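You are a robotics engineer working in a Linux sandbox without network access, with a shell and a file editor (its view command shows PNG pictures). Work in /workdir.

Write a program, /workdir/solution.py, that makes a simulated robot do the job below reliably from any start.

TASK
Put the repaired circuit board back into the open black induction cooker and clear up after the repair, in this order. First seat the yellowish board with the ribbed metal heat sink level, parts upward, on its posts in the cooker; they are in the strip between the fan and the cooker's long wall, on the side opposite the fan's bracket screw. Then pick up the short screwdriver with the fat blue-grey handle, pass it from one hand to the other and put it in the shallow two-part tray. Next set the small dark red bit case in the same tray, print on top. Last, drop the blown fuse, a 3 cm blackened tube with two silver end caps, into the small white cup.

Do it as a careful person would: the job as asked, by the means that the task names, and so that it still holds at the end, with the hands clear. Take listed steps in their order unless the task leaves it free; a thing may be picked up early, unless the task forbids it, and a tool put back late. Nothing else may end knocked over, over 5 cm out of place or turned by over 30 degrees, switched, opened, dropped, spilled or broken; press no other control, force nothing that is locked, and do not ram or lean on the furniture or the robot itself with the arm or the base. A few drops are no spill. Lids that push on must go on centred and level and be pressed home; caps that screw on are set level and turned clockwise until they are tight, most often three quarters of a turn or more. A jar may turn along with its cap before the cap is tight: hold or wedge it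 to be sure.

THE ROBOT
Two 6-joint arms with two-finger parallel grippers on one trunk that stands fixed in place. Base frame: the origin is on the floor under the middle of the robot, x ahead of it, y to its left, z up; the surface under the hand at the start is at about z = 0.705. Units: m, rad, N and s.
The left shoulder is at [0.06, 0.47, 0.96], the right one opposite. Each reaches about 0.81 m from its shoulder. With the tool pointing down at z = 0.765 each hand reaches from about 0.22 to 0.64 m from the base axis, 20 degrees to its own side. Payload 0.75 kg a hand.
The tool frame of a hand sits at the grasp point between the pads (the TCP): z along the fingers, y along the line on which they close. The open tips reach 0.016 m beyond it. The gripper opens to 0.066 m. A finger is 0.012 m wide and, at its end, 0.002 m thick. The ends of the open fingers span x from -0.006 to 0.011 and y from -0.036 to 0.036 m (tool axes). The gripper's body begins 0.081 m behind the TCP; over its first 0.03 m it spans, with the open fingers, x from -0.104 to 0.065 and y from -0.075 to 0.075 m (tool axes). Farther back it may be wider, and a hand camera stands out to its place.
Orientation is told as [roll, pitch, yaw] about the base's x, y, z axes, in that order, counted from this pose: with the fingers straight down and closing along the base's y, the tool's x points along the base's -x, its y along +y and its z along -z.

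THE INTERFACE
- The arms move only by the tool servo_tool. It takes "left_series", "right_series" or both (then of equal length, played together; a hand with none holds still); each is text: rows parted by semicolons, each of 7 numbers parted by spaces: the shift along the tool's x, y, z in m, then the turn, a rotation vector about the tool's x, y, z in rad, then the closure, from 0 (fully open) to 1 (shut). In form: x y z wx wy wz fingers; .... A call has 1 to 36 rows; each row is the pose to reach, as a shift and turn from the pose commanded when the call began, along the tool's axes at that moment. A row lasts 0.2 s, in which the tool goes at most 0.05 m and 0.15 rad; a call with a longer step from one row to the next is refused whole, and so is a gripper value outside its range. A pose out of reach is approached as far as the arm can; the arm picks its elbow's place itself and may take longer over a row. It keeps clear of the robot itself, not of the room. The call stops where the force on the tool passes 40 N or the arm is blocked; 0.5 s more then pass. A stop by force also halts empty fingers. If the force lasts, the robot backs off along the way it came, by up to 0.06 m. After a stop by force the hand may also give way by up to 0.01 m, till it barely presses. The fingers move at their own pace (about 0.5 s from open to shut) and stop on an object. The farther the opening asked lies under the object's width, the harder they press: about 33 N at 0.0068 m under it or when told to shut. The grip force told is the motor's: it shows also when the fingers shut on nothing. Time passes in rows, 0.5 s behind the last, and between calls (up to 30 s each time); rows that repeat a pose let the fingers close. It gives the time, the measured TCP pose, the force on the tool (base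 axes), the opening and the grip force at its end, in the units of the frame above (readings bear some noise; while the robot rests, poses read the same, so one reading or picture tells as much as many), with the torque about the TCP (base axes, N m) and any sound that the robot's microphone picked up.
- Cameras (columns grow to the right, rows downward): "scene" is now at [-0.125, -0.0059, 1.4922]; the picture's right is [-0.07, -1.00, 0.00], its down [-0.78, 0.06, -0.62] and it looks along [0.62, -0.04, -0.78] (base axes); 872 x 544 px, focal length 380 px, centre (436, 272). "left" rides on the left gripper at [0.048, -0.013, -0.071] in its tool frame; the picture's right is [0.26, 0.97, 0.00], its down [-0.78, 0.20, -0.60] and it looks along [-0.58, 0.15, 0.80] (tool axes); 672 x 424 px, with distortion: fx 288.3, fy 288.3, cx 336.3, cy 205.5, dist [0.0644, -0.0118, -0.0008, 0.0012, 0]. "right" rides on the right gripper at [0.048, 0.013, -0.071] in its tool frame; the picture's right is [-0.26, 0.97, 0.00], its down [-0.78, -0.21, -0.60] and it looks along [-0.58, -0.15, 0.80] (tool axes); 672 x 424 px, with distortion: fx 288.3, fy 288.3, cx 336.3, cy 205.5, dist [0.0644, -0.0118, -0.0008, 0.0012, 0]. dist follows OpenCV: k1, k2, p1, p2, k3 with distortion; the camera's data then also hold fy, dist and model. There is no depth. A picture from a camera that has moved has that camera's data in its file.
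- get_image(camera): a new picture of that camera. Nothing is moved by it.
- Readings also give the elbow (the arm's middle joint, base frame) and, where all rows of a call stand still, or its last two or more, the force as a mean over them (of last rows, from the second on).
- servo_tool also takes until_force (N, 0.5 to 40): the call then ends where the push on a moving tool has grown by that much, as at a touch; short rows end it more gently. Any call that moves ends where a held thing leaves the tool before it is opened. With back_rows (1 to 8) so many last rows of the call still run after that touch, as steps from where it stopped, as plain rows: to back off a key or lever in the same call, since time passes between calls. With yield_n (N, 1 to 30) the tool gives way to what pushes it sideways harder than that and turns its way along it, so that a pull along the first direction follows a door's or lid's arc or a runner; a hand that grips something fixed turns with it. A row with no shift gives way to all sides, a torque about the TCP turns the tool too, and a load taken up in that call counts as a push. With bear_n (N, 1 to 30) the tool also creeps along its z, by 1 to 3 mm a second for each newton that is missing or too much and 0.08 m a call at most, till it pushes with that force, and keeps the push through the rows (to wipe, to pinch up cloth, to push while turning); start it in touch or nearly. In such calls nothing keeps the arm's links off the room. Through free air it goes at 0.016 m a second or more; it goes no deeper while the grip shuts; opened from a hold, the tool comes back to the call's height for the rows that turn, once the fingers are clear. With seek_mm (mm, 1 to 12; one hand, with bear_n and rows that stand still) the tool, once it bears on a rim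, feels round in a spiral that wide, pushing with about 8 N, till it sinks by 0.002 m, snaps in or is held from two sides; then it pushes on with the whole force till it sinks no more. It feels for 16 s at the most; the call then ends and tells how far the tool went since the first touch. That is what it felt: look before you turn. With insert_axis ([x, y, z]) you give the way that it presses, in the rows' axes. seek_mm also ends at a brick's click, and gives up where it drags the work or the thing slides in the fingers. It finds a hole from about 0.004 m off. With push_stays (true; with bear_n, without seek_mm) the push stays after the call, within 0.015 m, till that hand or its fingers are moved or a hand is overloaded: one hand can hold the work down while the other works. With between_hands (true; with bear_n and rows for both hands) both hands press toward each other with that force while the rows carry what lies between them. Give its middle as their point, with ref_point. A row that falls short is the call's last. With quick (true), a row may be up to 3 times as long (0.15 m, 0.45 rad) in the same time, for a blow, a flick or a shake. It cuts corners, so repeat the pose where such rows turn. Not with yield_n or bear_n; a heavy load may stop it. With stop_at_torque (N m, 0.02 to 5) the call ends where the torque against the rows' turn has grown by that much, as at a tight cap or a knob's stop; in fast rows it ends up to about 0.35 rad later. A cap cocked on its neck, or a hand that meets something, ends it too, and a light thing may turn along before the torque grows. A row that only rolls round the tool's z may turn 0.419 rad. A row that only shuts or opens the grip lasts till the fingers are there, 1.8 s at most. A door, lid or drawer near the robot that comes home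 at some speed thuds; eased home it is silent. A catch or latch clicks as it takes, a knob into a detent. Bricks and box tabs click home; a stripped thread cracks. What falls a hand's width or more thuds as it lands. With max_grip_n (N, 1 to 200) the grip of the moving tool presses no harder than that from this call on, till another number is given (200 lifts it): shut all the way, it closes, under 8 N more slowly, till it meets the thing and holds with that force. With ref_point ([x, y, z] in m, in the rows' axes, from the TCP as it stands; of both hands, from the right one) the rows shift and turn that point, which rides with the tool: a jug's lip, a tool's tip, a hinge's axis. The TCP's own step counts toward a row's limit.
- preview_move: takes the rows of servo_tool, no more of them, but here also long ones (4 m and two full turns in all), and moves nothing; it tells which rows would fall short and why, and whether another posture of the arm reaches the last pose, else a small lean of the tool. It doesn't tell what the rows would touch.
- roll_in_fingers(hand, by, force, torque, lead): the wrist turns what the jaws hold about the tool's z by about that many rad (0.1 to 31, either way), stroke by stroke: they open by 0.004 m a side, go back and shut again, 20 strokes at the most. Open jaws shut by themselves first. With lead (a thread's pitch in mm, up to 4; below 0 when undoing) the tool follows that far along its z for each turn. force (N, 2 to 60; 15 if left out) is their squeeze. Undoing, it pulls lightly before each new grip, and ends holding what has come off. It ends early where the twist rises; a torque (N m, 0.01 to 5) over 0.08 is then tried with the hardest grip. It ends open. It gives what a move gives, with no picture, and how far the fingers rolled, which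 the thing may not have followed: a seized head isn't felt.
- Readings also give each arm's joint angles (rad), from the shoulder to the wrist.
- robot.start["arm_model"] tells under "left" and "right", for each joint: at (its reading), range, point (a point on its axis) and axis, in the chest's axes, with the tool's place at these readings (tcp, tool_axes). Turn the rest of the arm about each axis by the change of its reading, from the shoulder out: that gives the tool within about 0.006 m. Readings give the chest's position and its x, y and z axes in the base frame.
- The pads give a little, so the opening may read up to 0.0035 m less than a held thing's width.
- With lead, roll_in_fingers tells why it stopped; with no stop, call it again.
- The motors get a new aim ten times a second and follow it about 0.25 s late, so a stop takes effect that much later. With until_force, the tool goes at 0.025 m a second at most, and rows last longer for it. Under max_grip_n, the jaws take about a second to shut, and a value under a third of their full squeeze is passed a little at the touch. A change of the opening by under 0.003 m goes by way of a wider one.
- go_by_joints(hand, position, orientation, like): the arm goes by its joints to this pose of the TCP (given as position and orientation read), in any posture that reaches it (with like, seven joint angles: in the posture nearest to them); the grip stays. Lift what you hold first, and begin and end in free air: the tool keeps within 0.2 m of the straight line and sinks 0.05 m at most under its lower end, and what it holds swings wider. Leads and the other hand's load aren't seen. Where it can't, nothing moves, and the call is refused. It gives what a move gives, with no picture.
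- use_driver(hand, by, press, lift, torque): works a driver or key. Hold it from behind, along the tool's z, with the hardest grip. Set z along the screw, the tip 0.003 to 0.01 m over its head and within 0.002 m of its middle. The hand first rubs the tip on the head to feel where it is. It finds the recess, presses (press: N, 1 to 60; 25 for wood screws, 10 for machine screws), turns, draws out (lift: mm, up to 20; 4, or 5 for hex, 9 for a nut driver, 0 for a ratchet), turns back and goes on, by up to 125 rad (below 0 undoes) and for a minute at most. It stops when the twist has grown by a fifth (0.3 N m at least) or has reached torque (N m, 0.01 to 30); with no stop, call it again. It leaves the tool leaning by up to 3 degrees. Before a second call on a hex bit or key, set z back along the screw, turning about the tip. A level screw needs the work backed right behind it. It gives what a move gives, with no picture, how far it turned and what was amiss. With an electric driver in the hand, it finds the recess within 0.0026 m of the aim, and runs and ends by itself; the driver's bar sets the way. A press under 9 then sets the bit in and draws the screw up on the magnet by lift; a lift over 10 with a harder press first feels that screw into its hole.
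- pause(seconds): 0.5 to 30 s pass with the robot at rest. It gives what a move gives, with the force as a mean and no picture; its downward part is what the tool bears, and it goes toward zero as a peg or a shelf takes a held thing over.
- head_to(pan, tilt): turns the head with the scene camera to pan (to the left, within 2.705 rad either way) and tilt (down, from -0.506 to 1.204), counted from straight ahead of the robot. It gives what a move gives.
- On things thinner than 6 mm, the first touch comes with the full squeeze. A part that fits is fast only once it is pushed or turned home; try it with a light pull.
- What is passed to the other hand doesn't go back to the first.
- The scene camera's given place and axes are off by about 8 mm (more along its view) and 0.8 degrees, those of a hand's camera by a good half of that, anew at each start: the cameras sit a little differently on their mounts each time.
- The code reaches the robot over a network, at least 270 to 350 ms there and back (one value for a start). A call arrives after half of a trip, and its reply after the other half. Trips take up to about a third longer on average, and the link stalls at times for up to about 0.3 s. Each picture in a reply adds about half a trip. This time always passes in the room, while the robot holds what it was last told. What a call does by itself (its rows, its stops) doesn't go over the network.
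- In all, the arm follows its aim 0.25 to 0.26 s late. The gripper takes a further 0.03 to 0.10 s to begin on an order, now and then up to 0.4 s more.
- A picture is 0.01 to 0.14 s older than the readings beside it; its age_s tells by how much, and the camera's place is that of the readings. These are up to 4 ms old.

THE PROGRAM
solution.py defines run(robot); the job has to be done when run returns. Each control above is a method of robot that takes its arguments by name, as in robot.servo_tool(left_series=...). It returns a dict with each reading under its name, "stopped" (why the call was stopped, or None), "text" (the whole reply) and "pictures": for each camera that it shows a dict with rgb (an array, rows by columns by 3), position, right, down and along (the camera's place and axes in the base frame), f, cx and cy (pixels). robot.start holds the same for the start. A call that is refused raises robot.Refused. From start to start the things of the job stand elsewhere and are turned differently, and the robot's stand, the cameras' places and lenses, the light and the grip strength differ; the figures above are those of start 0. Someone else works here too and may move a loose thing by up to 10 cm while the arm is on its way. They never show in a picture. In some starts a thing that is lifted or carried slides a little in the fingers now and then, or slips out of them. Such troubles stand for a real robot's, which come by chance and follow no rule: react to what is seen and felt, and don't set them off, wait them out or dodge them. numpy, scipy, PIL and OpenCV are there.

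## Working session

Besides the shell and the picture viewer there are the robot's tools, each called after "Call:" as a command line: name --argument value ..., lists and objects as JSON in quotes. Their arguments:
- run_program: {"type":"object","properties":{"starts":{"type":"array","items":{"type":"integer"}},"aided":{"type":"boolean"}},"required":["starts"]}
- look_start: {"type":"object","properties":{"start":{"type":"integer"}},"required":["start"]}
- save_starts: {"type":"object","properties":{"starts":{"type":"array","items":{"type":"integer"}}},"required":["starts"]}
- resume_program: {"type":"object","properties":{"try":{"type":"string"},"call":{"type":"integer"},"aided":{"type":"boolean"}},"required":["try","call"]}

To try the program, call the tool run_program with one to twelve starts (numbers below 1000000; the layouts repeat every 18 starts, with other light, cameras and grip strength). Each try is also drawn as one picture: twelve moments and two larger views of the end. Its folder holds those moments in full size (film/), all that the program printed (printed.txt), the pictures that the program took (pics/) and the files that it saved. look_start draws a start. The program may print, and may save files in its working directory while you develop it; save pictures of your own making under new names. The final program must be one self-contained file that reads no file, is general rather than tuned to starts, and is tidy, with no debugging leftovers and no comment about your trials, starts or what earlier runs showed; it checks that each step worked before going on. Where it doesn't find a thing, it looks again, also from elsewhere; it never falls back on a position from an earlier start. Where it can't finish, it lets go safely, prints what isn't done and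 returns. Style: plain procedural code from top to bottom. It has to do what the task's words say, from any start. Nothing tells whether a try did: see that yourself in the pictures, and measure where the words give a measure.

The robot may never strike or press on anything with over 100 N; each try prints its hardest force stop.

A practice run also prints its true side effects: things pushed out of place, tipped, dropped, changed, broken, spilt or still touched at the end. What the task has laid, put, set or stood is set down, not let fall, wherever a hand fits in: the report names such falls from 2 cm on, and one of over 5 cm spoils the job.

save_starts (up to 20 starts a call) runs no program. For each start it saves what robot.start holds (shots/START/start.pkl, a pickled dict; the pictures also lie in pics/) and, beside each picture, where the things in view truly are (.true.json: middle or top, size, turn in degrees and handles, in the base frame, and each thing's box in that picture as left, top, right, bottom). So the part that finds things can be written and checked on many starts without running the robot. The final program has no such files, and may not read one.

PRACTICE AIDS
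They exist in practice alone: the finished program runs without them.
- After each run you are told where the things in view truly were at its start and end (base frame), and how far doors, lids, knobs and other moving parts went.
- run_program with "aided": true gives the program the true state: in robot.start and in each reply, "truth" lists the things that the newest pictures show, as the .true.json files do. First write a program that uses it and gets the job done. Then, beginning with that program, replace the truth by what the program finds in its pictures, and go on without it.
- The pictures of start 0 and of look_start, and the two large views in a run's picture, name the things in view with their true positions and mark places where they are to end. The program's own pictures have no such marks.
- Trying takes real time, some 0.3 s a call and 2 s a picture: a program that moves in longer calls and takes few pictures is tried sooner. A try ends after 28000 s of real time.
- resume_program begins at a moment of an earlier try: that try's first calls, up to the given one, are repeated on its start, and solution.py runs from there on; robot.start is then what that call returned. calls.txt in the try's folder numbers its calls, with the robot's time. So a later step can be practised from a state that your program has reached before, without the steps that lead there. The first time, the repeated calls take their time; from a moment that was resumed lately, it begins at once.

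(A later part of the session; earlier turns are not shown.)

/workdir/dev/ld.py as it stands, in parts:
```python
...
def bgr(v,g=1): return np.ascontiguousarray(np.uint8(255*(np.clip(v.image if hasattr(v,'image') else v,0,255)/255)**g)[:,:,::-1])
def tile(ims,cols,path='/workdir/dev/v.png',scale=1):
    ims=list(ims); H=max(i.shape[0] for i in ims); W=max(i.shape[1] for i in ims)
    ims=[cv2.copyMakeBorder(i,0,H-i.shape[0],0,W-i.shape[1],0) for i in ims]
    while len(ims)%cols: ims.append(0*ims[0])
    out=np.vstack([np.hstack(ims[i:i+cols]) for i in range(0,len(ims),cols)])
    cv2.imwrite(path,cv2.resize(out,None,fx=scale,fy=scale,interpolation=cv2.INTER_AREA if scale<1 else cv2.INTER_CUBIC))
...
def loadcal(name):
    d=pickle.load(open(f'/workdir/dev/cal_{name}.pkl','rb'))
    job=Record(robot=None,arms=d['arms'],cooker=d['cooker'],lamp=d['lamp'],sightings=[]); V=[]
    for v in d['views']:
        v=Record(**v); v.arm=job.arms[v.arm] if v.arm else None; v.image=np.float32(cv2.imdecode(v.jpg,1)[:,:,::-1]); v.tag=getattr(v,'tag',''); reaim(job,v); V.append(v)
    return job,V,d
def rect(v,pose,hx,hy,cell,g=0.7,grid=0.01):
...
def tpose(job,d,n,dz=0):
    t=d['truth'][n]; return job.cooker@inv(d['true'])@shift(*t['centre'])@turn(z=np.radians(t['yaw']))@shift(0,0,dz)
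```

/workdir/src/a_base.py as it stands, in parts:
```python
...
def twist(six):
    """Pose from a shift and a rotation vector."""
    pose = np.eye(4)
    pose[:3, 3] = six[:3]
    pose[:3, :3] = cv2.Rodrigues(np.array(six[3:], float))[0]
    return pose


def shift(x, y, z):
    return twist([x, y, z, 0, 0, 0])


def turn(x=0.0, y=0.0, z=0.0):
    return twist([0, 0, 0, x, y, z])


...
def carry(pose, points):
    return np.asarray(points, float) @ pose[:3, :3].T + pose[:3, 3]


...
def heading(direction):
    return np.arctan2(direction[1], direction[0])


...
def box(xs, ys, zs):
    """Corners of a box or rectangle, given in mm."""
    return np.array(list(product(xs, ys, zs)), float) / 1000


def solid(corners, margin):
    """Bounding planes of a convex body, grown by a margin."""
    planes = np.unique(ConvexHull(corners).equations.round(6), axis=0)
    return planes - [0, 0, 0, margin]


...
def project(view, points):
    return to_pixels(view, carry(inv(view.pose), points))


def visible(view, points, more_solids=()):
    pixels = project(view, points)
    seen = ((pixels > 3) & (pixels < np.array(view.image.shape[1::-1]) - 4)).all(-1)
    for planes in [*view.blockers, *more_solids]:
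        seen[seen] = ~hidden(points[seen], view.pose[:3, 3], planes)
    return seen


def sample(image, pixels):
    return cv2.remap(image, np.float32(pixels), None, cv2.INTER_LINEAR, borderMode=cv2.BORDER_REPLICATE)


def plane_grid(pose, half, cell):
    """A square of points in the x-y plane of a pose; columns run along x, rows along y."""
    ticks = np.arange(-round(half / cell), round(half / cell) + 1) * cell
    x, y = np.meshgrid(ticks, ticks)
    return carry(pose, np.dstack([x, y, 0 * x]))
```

View /workdir/dev/v.png

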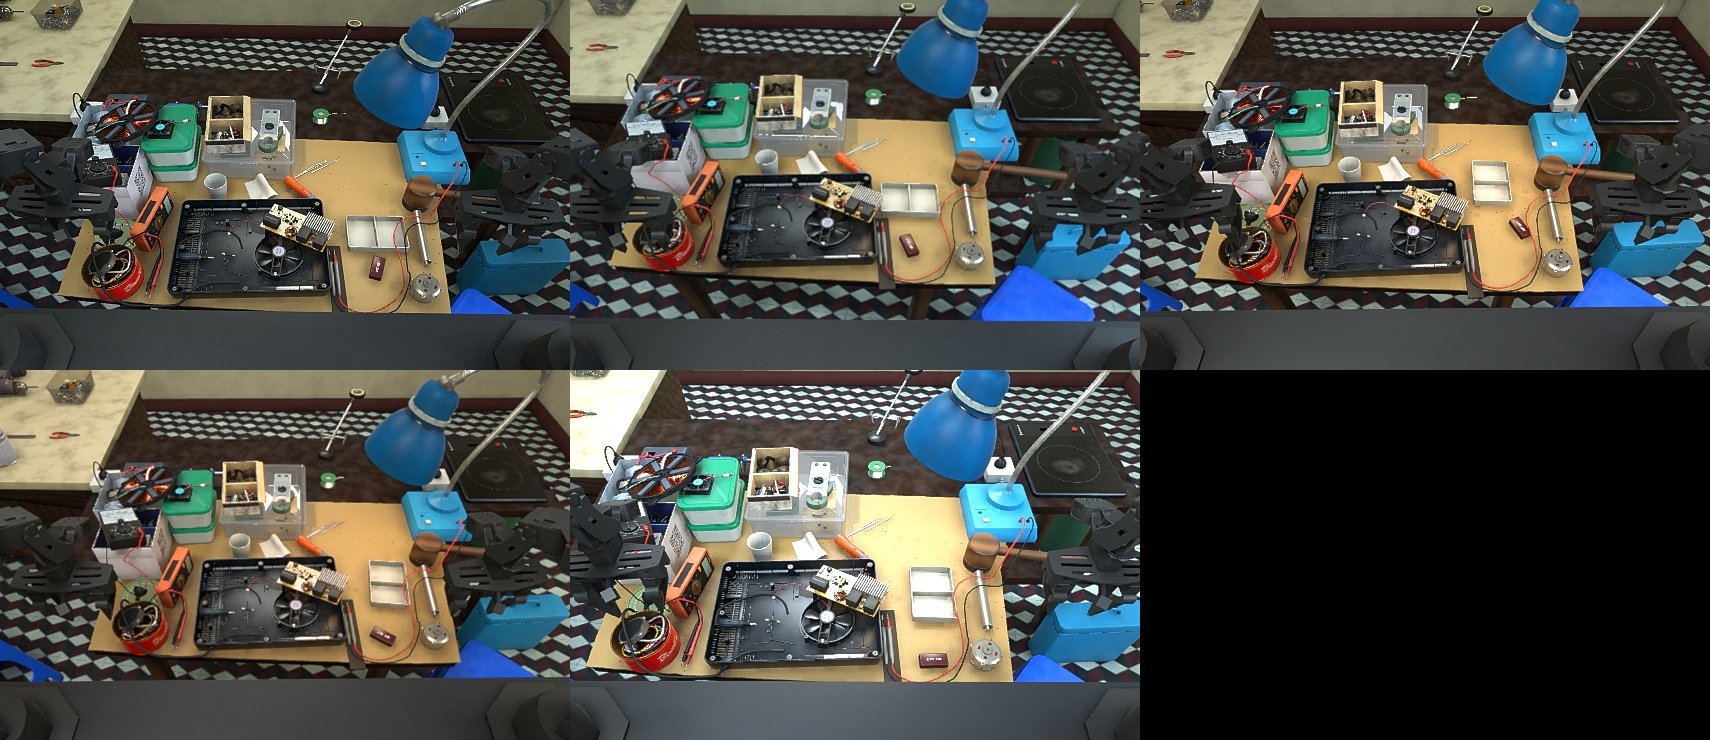

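```bash
cd /workdir; cat > src/d_find.py <<'EOF'


# ---------------------------------------------------------------- what things look like

def lathe(*rings, axis=2):
    """Points of a round body from (place on the axis, radius) pairs in mm."""
    angles = np.arange(20) * np.pi / 10
    points = [[radius * np.cos(a), radius * np.sin(a), place] for place, radius in rings for a in angles]
    return np.roll(points, axis - 2, axis=1) / 1000


def model(name, symmetry, *parts):
    """A thing made of convex parts (points, colour). The first is its base, flat ones are markings."""
    parts = [Record(points=points, colour=colour,
                    planes=solid(points, -0.0004) if np.ptp(points, axis=0).all() else None)
             for points, colour in parts]
    return Record(name=name, parts=parts, symmetry=symmetry, pose=None,
                  radius=max(norm(part.points, axis=1).max() for part in parts))


TABLE_HEIGHT = 0.709
TAN, DARK, WHITE, STEEL = (205, 175, 115), (48, 52, 58), (215, 215, 205), (175, 175, 172)
CAPACITOR = (75, 76, 78)

COOKER = model("cooker", 1, (box([-141, 141], [-184, 184], [-30, 4]), DARK),
               (lathe((-2, 14)) + MARKS[7] * [1, 1, 0], WHITE))
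LAMP = model("lamp", 0, (lathe((-35, 80), (10, 70), (55, 40)), (40, 110, 175)))
BOARD = model("board", 1, (box([-85, 85], [-41, 41], [-1.6, 0]), (195, 165, 80)),
              (box([13, 83], [-5, 39], [0, 24.6]), (160, 160, 160)),
              (box([14.5, 40.7], [-39.5, -8.3], [0, 24]), CAPACITOR),
              (box([57.5, 81.8], [-39.4, -10.1], [0, 24]), CAPACITOR),
              (box([-79.7, -40.6], [-33.5, -10.2], [0, 23.6]), CAPACITOR),
              (lathe((0, 14), (11, 14)) + [-0.002, -0.025, 0], (115, 70, 35)))
SCREWDRIVER = model("screwdriver", 1,
                    (lathe((-44, 6), (-38, 9), (-22, 10.3), (8, 8), (14, 5.5), axis=0), (52, 68, 86)),
                    (lathe((14, 4), (31, 4), axis=0), (45, 50, 56)),
                    (lathe((31, 2.5), (43, 2.3), axis=0), STEEL))
FUSE = model("fuse", 2, (lathe((-9, 2.8), (9, 2.8), axis=0), (60, 60, 60)),
             (lathe((-16, 3), (-9, 3), axis=0), STEEL), (lathe((9, 3), (16, 3), axis=0), STEEL))
CASE = model("bit case", 2, (box([-30, 30], [-15, 15], [-16, 0]), (90, 40, 46)),
             (box([-15, 15], [-3.5, 3.5], [0]), (165, 130, 135)))
TRAY = model("tray", 2, (box([-75, 75], [-49, 49], [-22, 0]), (180, 178, 165)),
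             (box([-64, -9], [-38, 38], [-10]), WHITE), (box([9, 64], [-38, 38], [-10]), WHITE),
             (box([-1.5, 1.5], [-47, 47], [0]), WHITE))
CUP = model("cup", 0, (lathe((-50, 22), (0, 29.5)), (175, 178, 172)), (lathe((0, 27)), (140, 142, 135)))


# ---------------------------------------------------------------- finding things

def tones(colours):
    """Brightness and two hues, in which light and colour cast only add a constant."""
    return np.float32(np.log(np.float32(colours) + 12) @ [[0.6, 1.5, 0.8], [0.6, 0, -1.6], [0.6, -1.5, 0.8]])


def drawing(thing, yaw, eye, size, cell, ground):
    """The turned thing as seen from the eye, laid onto the plane of its origin, and its outline."""
    image = np.full((2 * size + 1, 2 * size + 1, 3), ground, np.uint8)
    cover = np.zeros(image.shape[:2], np.uint8)
    parts = [(part, carry(turn(z=yaw), part.points)) for part in thing.parts]
    rest = sorted(parts[1:], key=lambda p: 0 if p[0].planes is None else -norm(p[1].mean(0) - eye))
    for part, points in parts[:1] + rest:
        flat = eye[:2] + (points[:, :2] - eye[:2]) * eye[2] / (eye[2] - points[:, 2:])
        outline = cv2.convexHull(np.int32((flat / cell + size) * 16))
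        cv2.fillConvexPoly(image, outline, part.colour, shift=4)
        cv2.fillConvexPoly(cover, outline, 1, shift=4)
    return image, cover


def shrunk(image):
    """A third of the size, with the middle kept."""
    return cv2.blur(np.float32(image), (5, 5))[::3, ::3]


def search(thing, views, plane, reach, yaws, ground, cell):
    """The best match of the thing with its origin in this plane: a score up to 1, and the pose."""
    size = int(1.35 * thing.radius / cell) + 4
    grid = plane_grid(plane, (size + round(reach / cell)) * cell, cell / 3)
    fits = np.zeros((2, len(yaws), *np.array(grid[::3, ::3].shape[:2]) - 2 * size))
    for view in views:
        seen = np.float32(visible(view, grid[::3, ::3]))
        picture = tones(shrunk(sample(view.image, project(view, grid)))) * seen[..., None]
        layers = np.dstack([seen, picture, (picture**2).sum(2)])
        eye = (inv(plane) @ view.pose)[:3, 3]
        for k, yaw in enumerate(yaws):
            image, cover = drawing(thing, yaw, eye, 3 * size, cell / 3, ground)
            weight = shrunk(cv2.dilate(cover, cv2.getStructuringElement(cv2.MORPH_ELLIPSE, (15, 15))))
            pattern = tones(shrunk(image))
            pattern -= np.average(pattern.reshape(-1, 3), 0, weight.ravel())
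            power = weight * (pattern**2).sum(2)

            def summed(layer, kernel):
                return cv2.filter2D(layer, -1, kernel)[size:-size, size:-size]

            count, *sums, squares = np.moveaxis(summed(layers, weight), 2, 0)
            count = np.maximum(count, 1)
            shown = [summed(seen, weight * pattern[..., c]) for c in range(3)]
            products = sum(summed(picture[..., c], weight * pattern[..., c]) - shown[c] * sums[c] / count
                           for c in range(3))
            spread = squares - sum(s * s for s in sums + shown) / count
            fits[0, k] += 2 * products
            fits[1, k] += spread + 0.75 * summed(seen, power) + 0.25 * power.sum()
    scores = fits[0] / np.maximum(fits[1], 1e-6)
    k, row, column = np.unravel_index(scores.argmax(), scores.shape)
    x, y = (np.array([column, row]) - len(scores[0]) // 2) * cell
    return scores.max(), plane @ twist([x, y, 0, 0, 0, yaws[k]])


def match(thing, views, plane, reach, ground, swing=np.pi):
    """Search coarsely, then finely round the best place."""
    cell = np.clip(thing.radius / 16, 0.0016, 0.012)
    swing = min(swing, np.pi / thing.symmetry) if thing.symmetry else 0
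    yaws = np.linspace(-swing, swing, 2 * int(swing / 0.17) + 1)
    _, pose = search(thing, views, plane, reach, yaws, ground, cell)
    yaws = np.linspace(-0.12, 0.12, 9) if thing.symmetry else [0]
    return search(thing, views, pose, 2.5 * cell, yaws, ground, cell / 2)
EOF
cat > dev/f1.py <<'EOF'
exec(open('/workdir/dev/ld.py').read())
def draw(v,thing,pose,col=(0,255,0),im=None,sc=1):
    im=cv2.resize(bgr(v,0.8),None,fx=sc,fy=sc,interpolation=cv2.INTER_CUBIC) if im is None else im
    for p in thing.parts: cv2.polylines(im,[cv2.convexHull(np.int32(((project(v,carry(pose,p.points))+0.5)*sc-0.5)*16))],True,col,1,cv2.LINE_AA,4)
    return im
NM={'board':('cooker circuit board',-0.0075),'screwdriver':('stubby screwdriver',0.004),'fuse':('blackened fuse',0.004),'bit case':('dark red bit case',0.012),'tray':('sorting tray',0.015),'cup':('parts washing cup',0.029)}
def tp(job,d,th): return tpose(job,d,*NM[th.name])
def err(th,a,b):
    e=np.r_[(b[:3,3]-a[:3,3])*1e3,np.degrees(heading(b[:3,0])-heading(a[:3,0]))]
    s=360/th.symmetry if th.symmetry else 1e-9; e[3]=(e[3]+s/2)%s-s/2; return '[%.1f %.1f %.1f %.1f]'%tuple(e)
RUNS=('start0','start8','start4','start29','start49')
EOF
cat > dev/f2.py <<'EOF'
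exec(open('/workdir/dev/f1.py').read())
ims=[]
for nm in RUNS:
    job,V,d=loadcal(nm); v=V[0]; t=time.time()
    s,p=match(COOKER,[v],shift(0.45,0.05,0.739),0.2,TAN,0.6); print(nm,'ck %.2f'%s,err(COOKER,d['true'],p),end=' '); im=draw(v,COOKER,p)
    s,l=match(LAMP,[v],shift(0.7,-0.1,1.03),0.25,DARK); print('lamp %.2f'%s,(l[:2,3]-d['lamp'][:2])*1e3,end=' ');draw(v,LAMP,l,im=im)
    v.pose=job.cooker@inv(p)@v.pose
    for th,z in ((TRAY,0.731),(CASE,0.725),(CUP,0.759),(BOARD,0.749)):
        if NM[th.name][0] not in d['truth']: continue
        s,q=match(th,[v],shift(*job.cooker[:2,3],z)@shift(0,-0.1,0),0.35,DARK if th is BOARD else TAN); print(th.name,'%.2f'%s,err(th,tp(job,d,th),q),end=' '); draw(v,th,q,im=im)
    print('%.0fs'%(time.time()-t)); ims.append(im[30:400,150:720])
tile(ims,3)
EOF
python dev/f2.py
```

```text
start0 ck 0.43 [5.4 2.0 0.0 -2.0] lamp 0.26 [-14.15  -7.17] tray 0.59 [5.8 5.7 0.0 2.6] bit case 0.61 [5.8 2.2 0.0 2.3] cup 0.24 [-288.3 -515.9 0.0 0.0] board 0.52 [-0.3 1.5 0.5 0.0] 10s
start8 ck 0.41 [-10.6 7.0 0.0 -3.7] lamp 0.29 [-26.83  -4.32] tray 0.61 [11.5 6.5 0.0 1.6] bit case 0.61 [14.1 -3.8 0.0 3.4] cup 0.31 [-273.8 -520.5 0.0 0.0] board 0.58 [7.2 1.6 0.5 3.9] 10s
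start4 ck 0.46 [15.4 20.0 0.0 -0.3] lamp 0.27 [47.73 28.31] tray 0.73 [4.9 -2.8 0.0 1.2] bit case 0.58 [2.5 -6.0 0.0 1.5] cup 0.38 [-301.7 -520.3 0.0 -0.0] board 0.54 [3.0 -1.7 0.5 0.8] 9s
start29 ck 0.40 [3.4 10.0 0.0 -2.0] lamp 0.29 [-4.12 10.09] tray 0.64 [9.6 7.3 0.0 2.2] bit case 0.57 [10.3 -0.5 0.0 1.9] cup 0.28 [-282.7 -493.8 0.0 -0.0] board 0.50 [2.3 4.0 0.5 2.2] 10s
start49 ck 0.40 [17.4 0.0 0.0 -0.3] lamp 0.26 [26.78 13.78] tray 0.66 [0.1 0.3 0.0 -2.7] bit case 0.57 [-2.4 -1.0 0.0 0.5] cup 0.38 [-94.8 -435.4 0.0 -0.0] board 0.51 [293.4 -212.6 0.5 -157.3] 12s
```

View /workdir/dev/v.png

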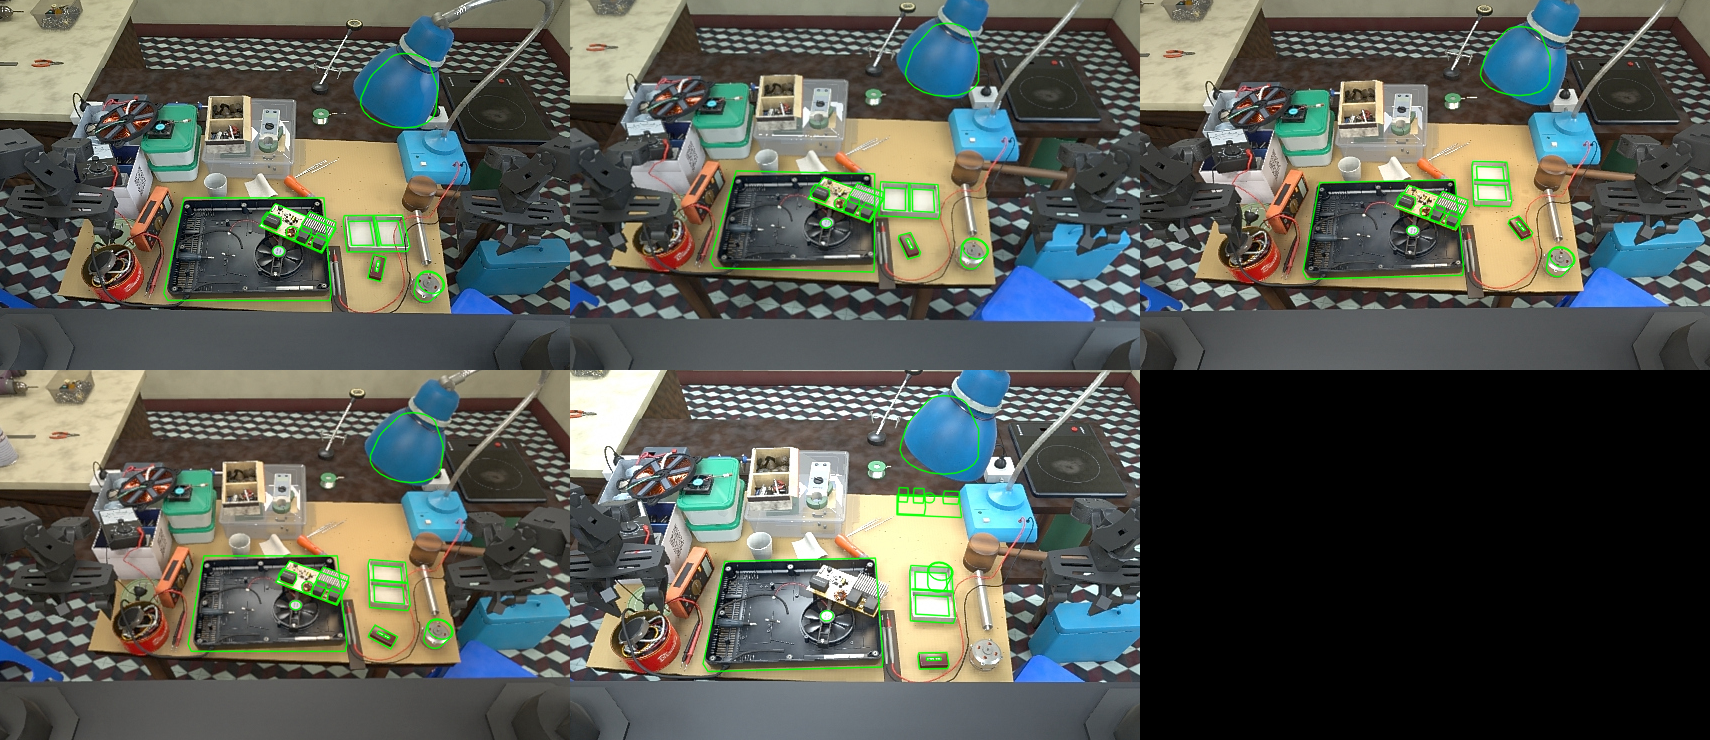

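```bash
cd /workdir; cat > dev/f3.py <<'EOF'
exec(open('/workdir/dev/f1.py').read())
ims=[]
for nm in RUNS:
    job,V,d=loadcal(nm)
    for th in (BOARD,SCREWDRIVER,FUSE,CASE,TRAY,CUP):
        n=NM[th.name][0]; vs=[v for v in V if v.tag==n]
        if not vs: ims+=[np.zeros((10,10,3),np.uint8)]*2; continue
        P=tp(job,d,th); r=th.radius*1.25+0.004
        for v in (vs[0],vs[-1]): ims.append(rect(v,P,r,r,r/75,1,0)[:150,:150])
tile(ims,12)
EOF
python dev/f3.py
```

```text
(no output)
```

View /workdir/dev/v.png

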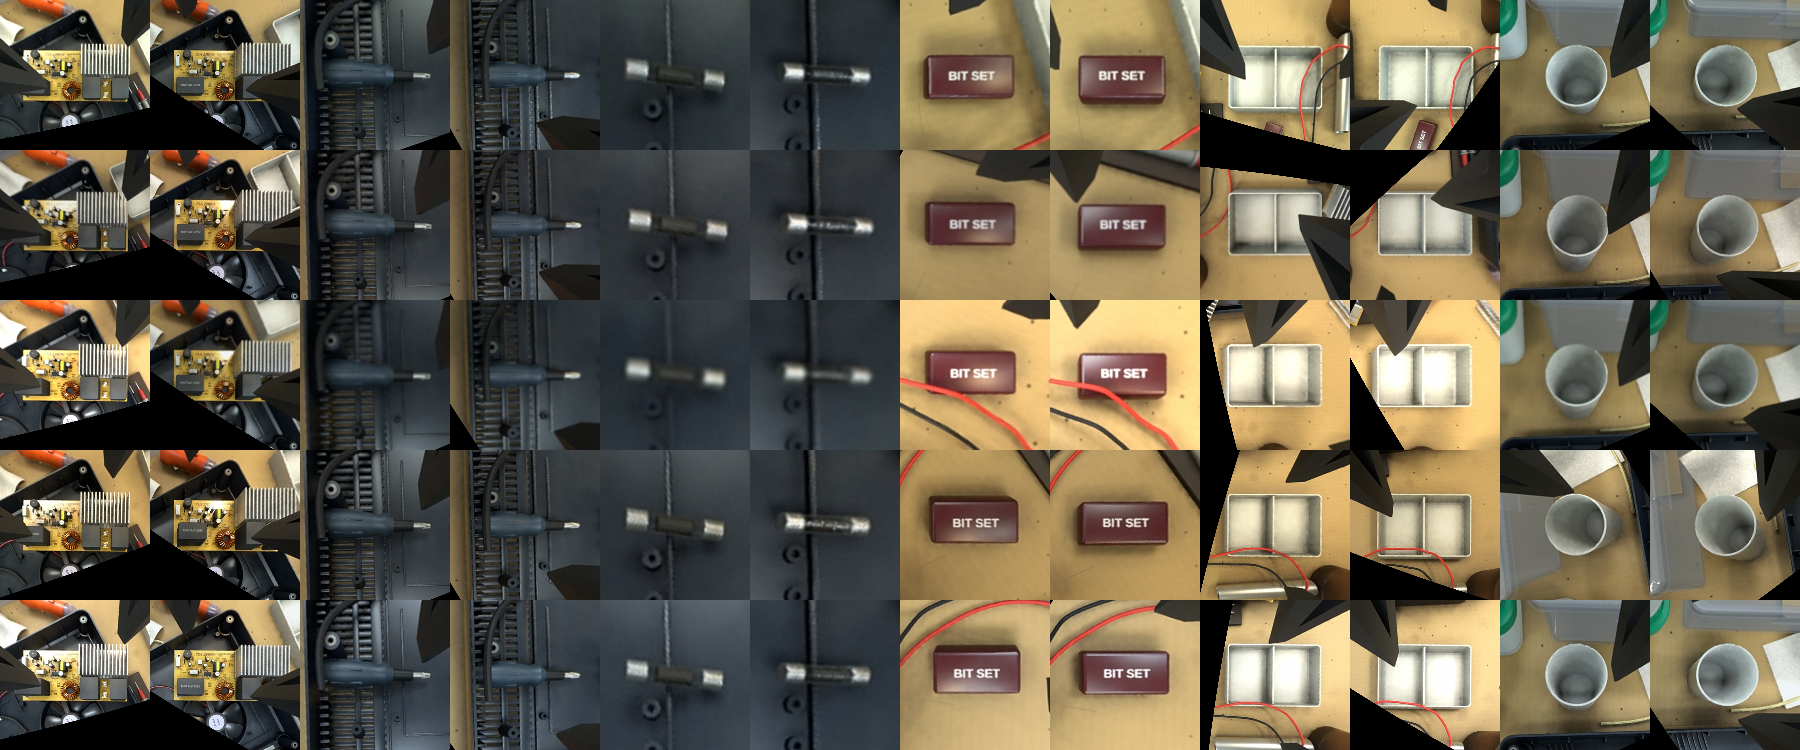

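```bash
cd /workdir; python - <<'EOF'
s=open('src/d_find.py').read()
a=s.index('TRAY = model'); b=s.index('\n\n\n# ---------------------------------------------------------------- finding')
s=s[:a]+'''TRAY = model("tray", 2, (box([-74, 74], [-48, 48], [-22, 0]), (160, 158, 145)),
             (box([-75, 75], [-49, 49], [0]), WHITE),
             *[(box([2 * side, 72 * side], [-46, 46], [0]), (160, 158, 145)) for side in (1, -1)],
             *[(box([12 * side, 62 * side], [-36, 36], [-8]), WHITE) for side in (1, -1)])
CUP = model("cup", 0, (lathe((-50, 22), (0, 29)), (130, 132, 128)), (lathe((0, 29.5)), WHITE),
            (lathe((0, 27)), (130, 132, 128)))'''+s[b:]
open('src/d_find.py','w').write(s)
EOF
cat > dev/f4.py <<'EOF'
exec(open('/workdir/dev/f1.py').read())
import copy
R={}
for nm in RUNS:
    job,V,d=loadcal(nm)
    s,p=match(COOKER,[V[0]],shift(0.45,0.05,0.739),0.2,TAN,0.6); s,l=match(LAMP,[V[0]],shift(0.7,-0.1,1.03),0.25,DARK)
    for th in (COOKER,LAMP,BOARD,SCREWDRIVER,FUSE,CASE,TRAY,CUP):
        lab=copy.deepcopy(th)
        for i,q in enumerate(lab.parts): q.colour=(i+1,0,0)
        if th in (COOKER,LAMP): vs=[V[0]]; P=p if th is COOKER else l
        else:
            n=NM[th.name][0]; vs=[v for v in V if v.tag==n]
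            if not vs: continue
            P=tp(job,d,th)
        for v in vs:
            cell=th.radius/100; im,cov=drawing(lab,0,(inv(P)@v.pose)[:3,3],140,cell,(0,0,0)); g=plane_grid(P,140*cell,cell); I=sample(v.image,project(v,g)); ok=visible(v,g)&(cv2.dilate(cov,np.ones((25,25)))>0)
            L=np.log(I+12); row=[L[ok&(im[...,0]==i)].mean(0) if (ok&(im[...,0]==i)).sum()>10 else np.full(3,np.nan) for i in range(len(th.parts)+1)]
            R.setdefault(th.name,[]).append(row)
for n,r in R.items():
    r=np.array(r); print(n,*[tuple(int(x) for x in c) for c in np.exp(np.nanmean(r,0))-12])
    e=r-np.nanmean(r,1,keepdims=True); print('    sd',np.nanstd(e@np.array([[0.6,1.5,0.8],[0.6,0,-1.6],[0.6,-1.5,0.8]]),0).mean(0))
EOF
python dev/f4.py 2>/dev/null
```

```text
cooker (128, 107, 78) (59, 59, 57) (189, 187, 195)
    sd [0.07 0.04 0.01]
lamp (43, 70, 82) (30, 91, 134)
    sd [0.06 0.03 0.01]
board (50, 50, 46) (154, 135, 77) (127, 125, 113) (71, 70, 63) (81, 80, 70) (64, 63, 54) (99, 59, 24)
    sd [0.16 0.1  0.03]
screwdriver (37, 41, 43) (45, 55, 62) (43, 48, 50) (120, 125, 122)
    sd [0.07 0.03 0.01]
fuse (43, 49, 52) (50, 53, 52) (86, 92, 93) (94, 99, 98)
    sd [0.1  0.02 0.  ]
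bit case (154, 128, 84) (111, 74, 66) (155, 128, 124)
    sd [0.08 0.03 0.02]
tray (176, 146, 96) (162, 153, 131) (198, 186, 155) (158, 156, 136) (158, 153, 134) (216, 210, 189) (217, 213, 191)
    sd [0.13 0.05 0.01]
cup (117, 106, 78) (100, 98, 83) (149, 156, 145) (96, 102, 96)
    sd [0.12 0.06 0.01]
```

```bash
cd /workdir; cat > src/d_find.py <<'EOF'


# ---------------------------------------------------------------- what things look like

def lathe(*rings, axis=2):
    """Points of a round body from (place on the axis, radius) pairs in mm."""
    angles = np.arange(20) * np.pi / 10
    points = [[radius * np.cos(a), radius * np.sin(a), place] for place, radius in rings for a in angles]
    return np.roll(points, axis - 2, axis=1) / 1000


def model(name, symmetry, parts, patches=()):
    """A thing made of convex parts (points, colour) and of patches that have no sharp outline.

    Flat parts are markings on the others. Symmetry is how often it looks alike in a turn, 0 if round.
    """
    shapes, colours = zip(*parts, *patches)
    return Record(name=name, symmetry=symmetry, shapes=shapes, colours=colours, sharp=len(parts),
                  radius=norm(np.concatenate(shapes), axis=1).max())


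TABLE_HEIGHT = 0.709
TAN, DARK = (180, 150, 98), (42, 46, 48)
WHITE, SHADED, STEEL, CAPACITOR = (210, 205, 185), (155, 152, 135), (140, 143, 140), (66, 66, 62)

COOKER = model("cooker", 1, [(box([-141, 141], [-184, 184], [-30, 4]), (55, 55, 55)),
                             (lathe((-2, 14)) + MARKS[7] * [1, 1, 0], WHITE)])
LAMP = model("lamp", 0, [(lathe((-35, 85), (10, 75), (55, 42)), (25, 91, 140))])
BOARD = model("board", 1, [(box([-85, 85], [-41, 41], [-1.6, 0]), (170, 145, 75)),
                           (box([13, 83], [-5, 39], [0, 24.6]), (130, 128, 118)),
                           (box([14.5, 40.7], [-39.5, -8.3], [0, 24]), CAPACITOR),
                           (box([57.5, 81.8], [-39.4, -10.1], [0, 24]), CAPACITOR),
                           (box([-79.7, -40.6], [-33.5, -10.2], [0, 23.6]), CAPACITOR)],
              [(lathe((0, 14), (11, 14)) + [-0.002, -0.025, 0], (100, 60, 25))])
SCREWDRIVER = model("screwdriver", 1,
                    [(lathe((-44, 6), (-38, 9), (-22, 10.3), (8, 8), (14, 5.5), axis=0), (45, 60, 72)),
                     (lathe((14, 4), (31, 4), axis=0), (35, 39, 41)),
                     (lathe((31, 2.5), (43, 2.3), axis=0), STEEL)])
FUSE = model("fuse", 2, [(lathe((-9, 2.8), (9, 2.8), axis=0), (45, 47, 45)),
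                         (lathe((-16, 3), (-9, 3), axis=0), STEEL), (lathe((9, 3), (16, 3), axis=0), STEEL)])
CASE = model("bit case", 2, [(box([-30, 30], [-15, 15], [-16, 0]), (90, 45, 48))],
             [(box([-15, 15], [-3.5, 3.5], [0]), (160, 130, 128))])
TRAY = model("tray", 2, [(box([-74, 74], [-48, 48], [-22, 0]), SHADED), (box([-75, 75], [-49, 49], [0]), WHITE),
                         *[(box([2 * side, 72 * side], [-46, 46], [0]), SHADED) for side in (1, -1)]],
             [(box([12 * side, 62 * side], [-36, 36], [-8]), WHITE) for side in (1, -1)])
CUP = model("cup", 0, [(lathe((-50, 22), (0, 29)), (120, 125, 118)), (lathe((0, 29.5)), WHITE),
                       (lathe((0, 27)), (130, 138, 130))])


# ---------------------------------------------------------------- finding things

OPPONENTS = np.float32([[0.6, 1.5, 0.8], [0.6, 0, -1.6], [0.6, -1.5, 0.8]])


def tones(colours):
    """Brightness and two hues, to which light and colour cast only add a constant."""
    return np.log(np.float32(colours) + 12) @ OPPONENTS


def painted(thing, eye, flatten, size):
    """A square picture of the parts' numbers, counted from 1; flatten says where a point falls."""
    image = np.zeros((size, size), np.uint8)
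    depths = [norm(shape - eye, axis=1).max() * np.ptp(shape, axis=0).all() for shape in thing.shapes]
    for k in np.argsort(np.negative(depths), kind="stable"):
        outline = cv2.convexHull(np.int32(flatten(thing.shapes[k]) * 16))
        cv2.fillConvexPoly(image, outline, int(k + 1), shift=4)
    return image


def shrunk(image):
    """A third of the size, with the middle kept."""
    return cv2.blur(np.float32(image), (5, 5))[::3, ::3]


def pattern_of(thing, yaw, eye, size, cell, ground):
    """The turned thing's tones as the eye sees them in the plane of its origin, and their weights."""
    def flatten(points):
        points = carry(turn(z=yaw), points)
        return 3 * size + 3 / cell * (eye + (points - eye) * eye[2] / (eye[2] - points[:, 2:]))[:, :2]

    parts = painted(thing, carry(turn(z=-yaw), eye), flatten, 6 * size + 1)
    weight = shrunk(cv2.dilate(parts, cv2.getStructuringElement(cv2.MORPH_ELLIPSE, (15, 15))) > 0)
    pattern = tones(shrunk(np.array([ground, *thing.colours])[parts]))
    return pattern - np.average(pattern.reshape(-1, 3), 0, weight.ravel()), weight


def search(thing, views, plane, reach, yaws, ground, cell):
    """The best match of the thing with its origin in this plane: a score up to 1, and the pose."""
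    def summed(layer, kernel):
        return cv2.filter2D(layer, -1, kernel)[size:-size, size:-size]

    size, steps = int(1.35 * thing.radius / cell) + 4, round(reach / cell)
    grid = plane_grid(plane, (size + steps) * cell, cell / 3)
    shared, total = np.zeros((2, len(yaws), 2 * steps + 1, 2 * steps + 1))
    for view in views:
        seen = np.float32(visible(view, grid[::3, ::3]))
        picture = tones(shrunk(sample(view.image, project(view, grid)))) * seen[..., None]
        layers = np.dstack([seen, picture, (picture**2).sum(2)])
        for k, yaw in enumerate(yaws):
            pattern, weight = pattern_of(thing, yaw, (inv(plane) @ view.pose)[:3, 3], size, cell, ground)
            count, *sums, squares = np.moveaxis(summed(layers, weight), 2, 0)
            count = np.maximum(count, 1)
            power = weight * (pattern**2).sum(2)
            total[k] += squares + 0.75 * summed(seen, power) + 0.25 * power.sum()
            for c in range(3):
                shown = summed(seen, weight * pattern[..., c])
                shared[k] += 2 * (summed(picture[..., c], weight * pattern[..., c]) - shown * sums[c] / count)
                total[k] -= (sums[c]**2 + shown**2) / count
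    scores = shared / total
    k, row, column = np.unravel_index(scores.argmax(), scores.shape)
    return scores.max(), plane @ twist([(column - steps) * cell, (row - steps) * cell, 0, 0, 0, yaws[k]])


def match(thing, views, plane, reach, ground, swing=np.pi):
    """Search coarsely, then finely round the best place."""
    cell = np.clip(thing.radius / 16, 0.0016, 0.012)
    swing = min(swing, np.pi / thing.symmetry) if thing.symmetry else 0
    _, pose = search(thing, views, plane, reach, np.linspace(-swing, swing, 2 * int(swing / 0.17) + 1), ground, cell)
    return search(thing, views, pose, 2.5 * cell, np.linspace(-0.12, 0.12, 9) if swing else [0], ground, cell / 2)


def outline_of(thing, pose, view, ground):
    """Visible points of the parts' outlines, their normals in the picture, and the colour step there."""
    def flatten(points):
        local = carry(to_camera, points)
        return 500 + 300 * np.clip(local[:, :2] / np.maximum(local[:, 2:], 0.005), -20, 20)

    to_camera = inv(view.pose) @ pose
    parts = painted(thing, inv(to_camera)[:3, 3], flatten, 1000)
    palette = np.array([ground, *thing.colours]) @ OPPONENTS
    found = []
    for k, shape in enumerate(thing.shapes[:thing.sharp]):
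        ring = shape[cv2.convexHull(np.float32(flatten(shape)), returnPoints=False).ravel()]
        ring = np.r_[ring, ring[:1]]
        way = np.r_[0, np.cumsum(norm(np.diff(ring, axis=0), axis=1))]
        marks = np.arange(0, way[-1], max(thing.radius / 30, 0.001))
        points, ahead = [np.transpose([np.interp(marks + d, way, c, period=way[-1]) for c in ring.T])
                         for d in (0, 0.0001)]
        normals = (flatten(ahead) - flatten(points))[:, ::-1] * [1, -1]
        normals /= norm(normals, axis=1, keepdims=True) + 1e-9
        inside, outside = [parts[tuple(np.clip(flatten(points) + d * normals + 0.5, 0, 999).astype(int).T[::-1])]
                           for d in (-1.2, 2)]
        steps = palette[outside] - palette[k + 1]
        good = (inside == k + 1) & (norm(steps, axis=1) > 25) & visible(view, carry(pose, points))
        found.append(np.c_[points, normals, steps][good])
    return np.split(np.concatenate(found), [3, 5], axis=1)


def edges_near(thing, pose, view, ground, reach):
    """Outline points, their normals, the pixel of the likeliest edge for each, and its clearness."""
    points, normals, steps = outline_of(thing, pose, view, ground)
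    if not len(points):
        return points, normals, normals, np.zeros(0)
    offsets = np.arange(-2 * reach - 1, 2 * reach + 1.01, 0.25)
    lines = project(view, carry(pose, points))[:, None] + normals[:, None] * offsets[:, None]
    along = normals[:, None, ::-1] * [1, -1]
    profile = sum(sample(view.image, lines + d * along) for d in (-1, 0, 1)) / 3 @ OPPONENTS
    rise = np.einsum("nsc,nc->ns", profile[:, 6:] - profile[:, :-6], steps) / (steps**2).sum(1, keepdims=True)
    peaks = (rise[:, 1:-1] >= rise[:, 2:]) & (rise[:, 1:-1] >= rise[:, :-2])
    clearness = np.clip(rise[:, 1:-1] * peaks, 0, 1)
    best = np.arange(len(points)), (clearness * np.exp(-(offsets[4:-4] / reach)**2 / 2)).argmax(1)
    return points, normals, lines[:, 4:-4][best], np.clip(clearness[best] * 4 - 0.2, 0, 1)


def refine(thing, views, pose, leeway, ground, reaches=(4, 3, 2, 1.5, 1.5)):
    """Fit the thing's outlines to the edges; leeway is how far each of the pose's six numbers may be off.

    Returns the share of the outline that lies on edges, and the pose.
    """
    def misses(change):
        moved = pose @ twist(change * leeway)
        return np.concatenate([((project(view, carry(moved, points)) - pixels) * normals).sum(1)
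                               for view, (points, normals, pixels, _) in zip(views, edges)])

    def misfit(change):
        miss = misses(change)
        return np.r_[miss * np.sqrt(clearness / (1 + abs(miss) * 3 / reach + (miss * 2 / reach)**2)**0.75), change]

    change = np.zeros(6)
    for reach in reaches:
        edges = [edges_near(thing, pose @ twist(change * leeway), view, ground, reach) for view in views]
        clearness = np.concatenate([each[3] for each in edges])
        change = least_squares(misfit, change, method="lm", xtol=1e-3).x
    return (clearness * (abs(misses(change)) < 1.2)).sum() / (len(clearness) + 10), pose @ twist(change * leeway)
EOF
sed -i 's/for p in thing.parts: cv2.polylines(im,\[cv2.convexHull(np.int32(((project(v,carry(pose,p.points))/for p in thing.shapes[:thing.sharp]: cv2.polylines(im,[cv2.convexHull(np.int32(((project(v,carry(pose,p))/' dev/f1.py
cat >> dev/f1.py <<'EOF'
def crop(v,thing,pose,size=300,ground=DARK,marks=True):
    c=project(v,pose[:3,3]); r=thing.radius*1.3*v.focal[0]/norm(pose[:3,3]-v.pose[:3,3]); sc=size/2/r
    M=np.float32([[sc,0,size/2-sc*c[0]],[0,sc,size/2-sc*c[1]]]); im=cv2.warpAffine(bgr(v,0.75),M,(size,size),flags=cv2.INTER_CUBIC)
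    if marks:
        P,N,px,cl=edges_near(thing,pose,v,ground,1.5); uv=project(v,carry(pose,P))
        for a,b,k in zip(uv,px,cl): cv2.circle(im,tuple(np.int32((M@[*a,1])*16)),12,(0,255,0) if k>0.5 and norm(a-b)<1.2 else (0,0,255),-1,cv2.LINE_AA,4)
    return im
def rpy(P): return '(%.1f %.1f)'%tuple(np.degrees([np.arcsin(P[2,0]),np.arcsin(P[2,1])]))
EOF
cat > dev/f5.py <<'EOF'
exec(open('/workdir/dev/f1.py').read())
ims=[]; rng=np.random.default_rng(0); out={}
for th in (BOARD,SCREWDRIVER,FUSE,CASE,TRAY,CUP):
  for nm in RUNS:
    job,V,d=loadcal(nm); n=NM[th.name][0]; vs=[v for v in V if v.tag==n]
    if not vs: continue
    g=DARK if th in (BOARD,SCREWDRIVER,FUSE) else TAN; P=tp(job,d,th); t=time.time()
    s,q=match(th,vs,shift(*(P[:3,3]+[*rng.uniform(-.05,.05,2),0])),0.11,g); t1=time.time()
    e,r=refine(th,vs,q,np.array([.003,.003,.004,.02,.02 if th is not FUSE else 0.3,.05]),g); out[th.name,nm]=r
    print(th.name,nm,'%.2f'%s,err(th,P,q),'%.2f'%e,err(th,P,r),rpy(r),'%.1fs %.1fs'%(t1-t,time.time()-t1))
    if nm in ('start0','start4','start49'): ims+=[crop(v,th,r,280,g) for v in (vs[0],vs[-1])]
tile(ims,6); pickle.dump(out,open('dev/fits.pkl','wb'))
EOF
python dev/f5.py
```

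```text
board start0 0.70 [-0.1 1.8 0.0 -1.4] 0.77 [-0.7 0.0 0.5 -0.6] (-0.1 0.0) 6.0s 0.8s
board start8 0.64 [1.2 -1.6 0.0 0.8] 0.73 [-0.9 -1.0 1.0 -0.6] (-0.3 -0.4) 6.3s 1.0s
board start4 0.69 [-0.2 0.8 0.0 -0.6] 0.73 [-0.6 -0.1 1.0 -0.6] (-0.1 -0.3) 6.0s 0.7s
board start29 0.63 [0.3 1.8 0.0 -0.9] 0.76 [-0.8 0.2 1.0 -0.5] (-0.2 -0.6) 6.4s 0.7s
board start49 0.69 [1.0 0.5 0.0 0.9] 0.73 [-0.8 -0.1 0.8 -0.6] (0.1 -0.2) 7.0s 0.8s
screwdriver start0 0.44 [-32.1 -58.4 0.0 122.6] 0.15 [-32.3 -61.8 0.5 126.1] (-0.3 -0.0) 4.1s 0.5s
screwdriver start8 0.42 [-31.1 -59.5 0.0 124.8] 0.17 [-27.1 -58.6 0.7 125.9] (-0.2 0.0) 4.4s 1.5s
screwdriver start4 0.43 [-32.4 -57.7 0.0 123.4] 0.10 [-31.2 -57.1 2.2 123.8] (0.1 -0.0) 3.9s 0.7s
screwdriver start29 0.41 [-31.7 -59.3 0.0 124.8] 0.15 [-32.7 -62.8 0.8 125.9] (-0.2 0.0) 4.8s 0.6s
screwdriver start49 0.60 [-95.0 -86.8 0.0 -175.1] 0.62 [-94.5 -88.4 1.6 -175.9] (0.1 0.0) 4.5s 0.3s
fuse start0 0.67 [0.0 -0.8 0.0 -6.0] 0.57 [0.1 0.2 -2.0 -4.8] (-13.0 0.1) 2.5s 0.4s
fuse start8 0.66 [0.3 -1.3 0.0 -5.5] 0.56 [-0.2 -0.7 -1.9 -3.5] (-14.4 0.3) 2.8s 0.4s
fuse start4 0.71 [0.3 -0.4 0.0 -5.2] 0.51 [0.4 0.0 -2.4 -3.0] (-14.6 0.3) 2.9s 0.4s
fuse start29 0.63 [0.1 -0.7 0.0 -5.5] 0.56 [0.3 0.2 -2.0 -3.9] (-14.0 0.2) 3.3s 0.4s
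fuse start49 0.67 [0.2 -0.2 0.0 -5.4] 0.57 [0.4 0.2 -1.9 -2.0] (-14.0 0.4) 2.6s 0.4s
bit case start0 0.66 [-2.1 0.5 0.0 0.6] 0.61 [-2.0 0.5 -3.5 0.4] (0.1 2.4) 3.0s 0.3s
bit case start8 0.67 [-1.8 -0.3 0.0 -0.1] 0.69 [-0.6 0.8 -4.1 -0.4] (-0.8 -2.3) 2.5s 0.3s
bit case start4 0.61 [-2.7 0.6 0.0 -0.2] 0.67 [-0.1 1.6 -4.3 -0.7] (-1.8 -3.0) 2.9s 0.4s
bit case start29 0.61 [-2.0 0.8 0.0 0.2] 0.57 [-0.6 2.3 -3.6 1.0] (-1.8 2.1) 2.8s 0.5s
bit case start49 0.57 [-1.9 -0.3 0.0 0.5] 0.62 [-1.2 1.1 -3.3 0.0] (0.1 1.6) 2.1s 0.2s
tray start0 0.57 [-4.2 -0.8 0.0 0.9] 0.65 [-3.1 -0.5 -0.2 -0.5] (-0.0 2.3) 1.8s 0.4s
tray start8 0.65 [-1.9 -2.0 0.0 -0.1] 0.62 [-2.6 -0.6 -0.3 0.1] (0.1 2.4) 1.6s 0.5s
tray start4 0.72 [-2.3 -0.7 0.0 -0.5] 0.65 [-2.7 -0.8 1.6 0.4] (-0.2 0.9) 1.9s 0.5s
tray start29 0.61 [-1.8 0.5 0.0 -0.9] 0.57 [-2.7 -0.3 1.2 -0.1] (0.2 1.2) 2.1s 0.5s
tray start49 0.63 [-1.8 2.0 0.0 -0.9] 0.60 [-2.3 -0.5 0.1 -0.5] (0.2 1.3) 2.3s 0.6s
cup start0 0.55 [-0.3 -0.5 0.0 0.0] 0.54 [-0.9 -0.6 0.9 -0.0] (2.0 -1.4) 0.4s 0.9s
cup start8 0.51 [-1.6 -1.5 0.0 0.0] 0.54 [-1.3 -1.5 1.3 0.0] (0.5 -1.3) 0.4s 0.4s
cup start4 0.58 [-1.0 -0.8 0.0 -0.0] 0.49 [-1.2 -0.8 2.0 -0.0] (1.8 -1.1) 0.4s 0.4s
cup start29 0.47 [-1.6 -1.1 0.0 -0.0] 0.53 [-1.5 -0.2 1.5 -0.0] (0.2 -1.3) 0.6s 0.6s
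cup start49 0.54 [0.4 -0.4 0.0 -0.0] 0.58 [-0.3 -0.7 2.3 0.0] (2.4 -1.6) 0.4s 0.4s
```

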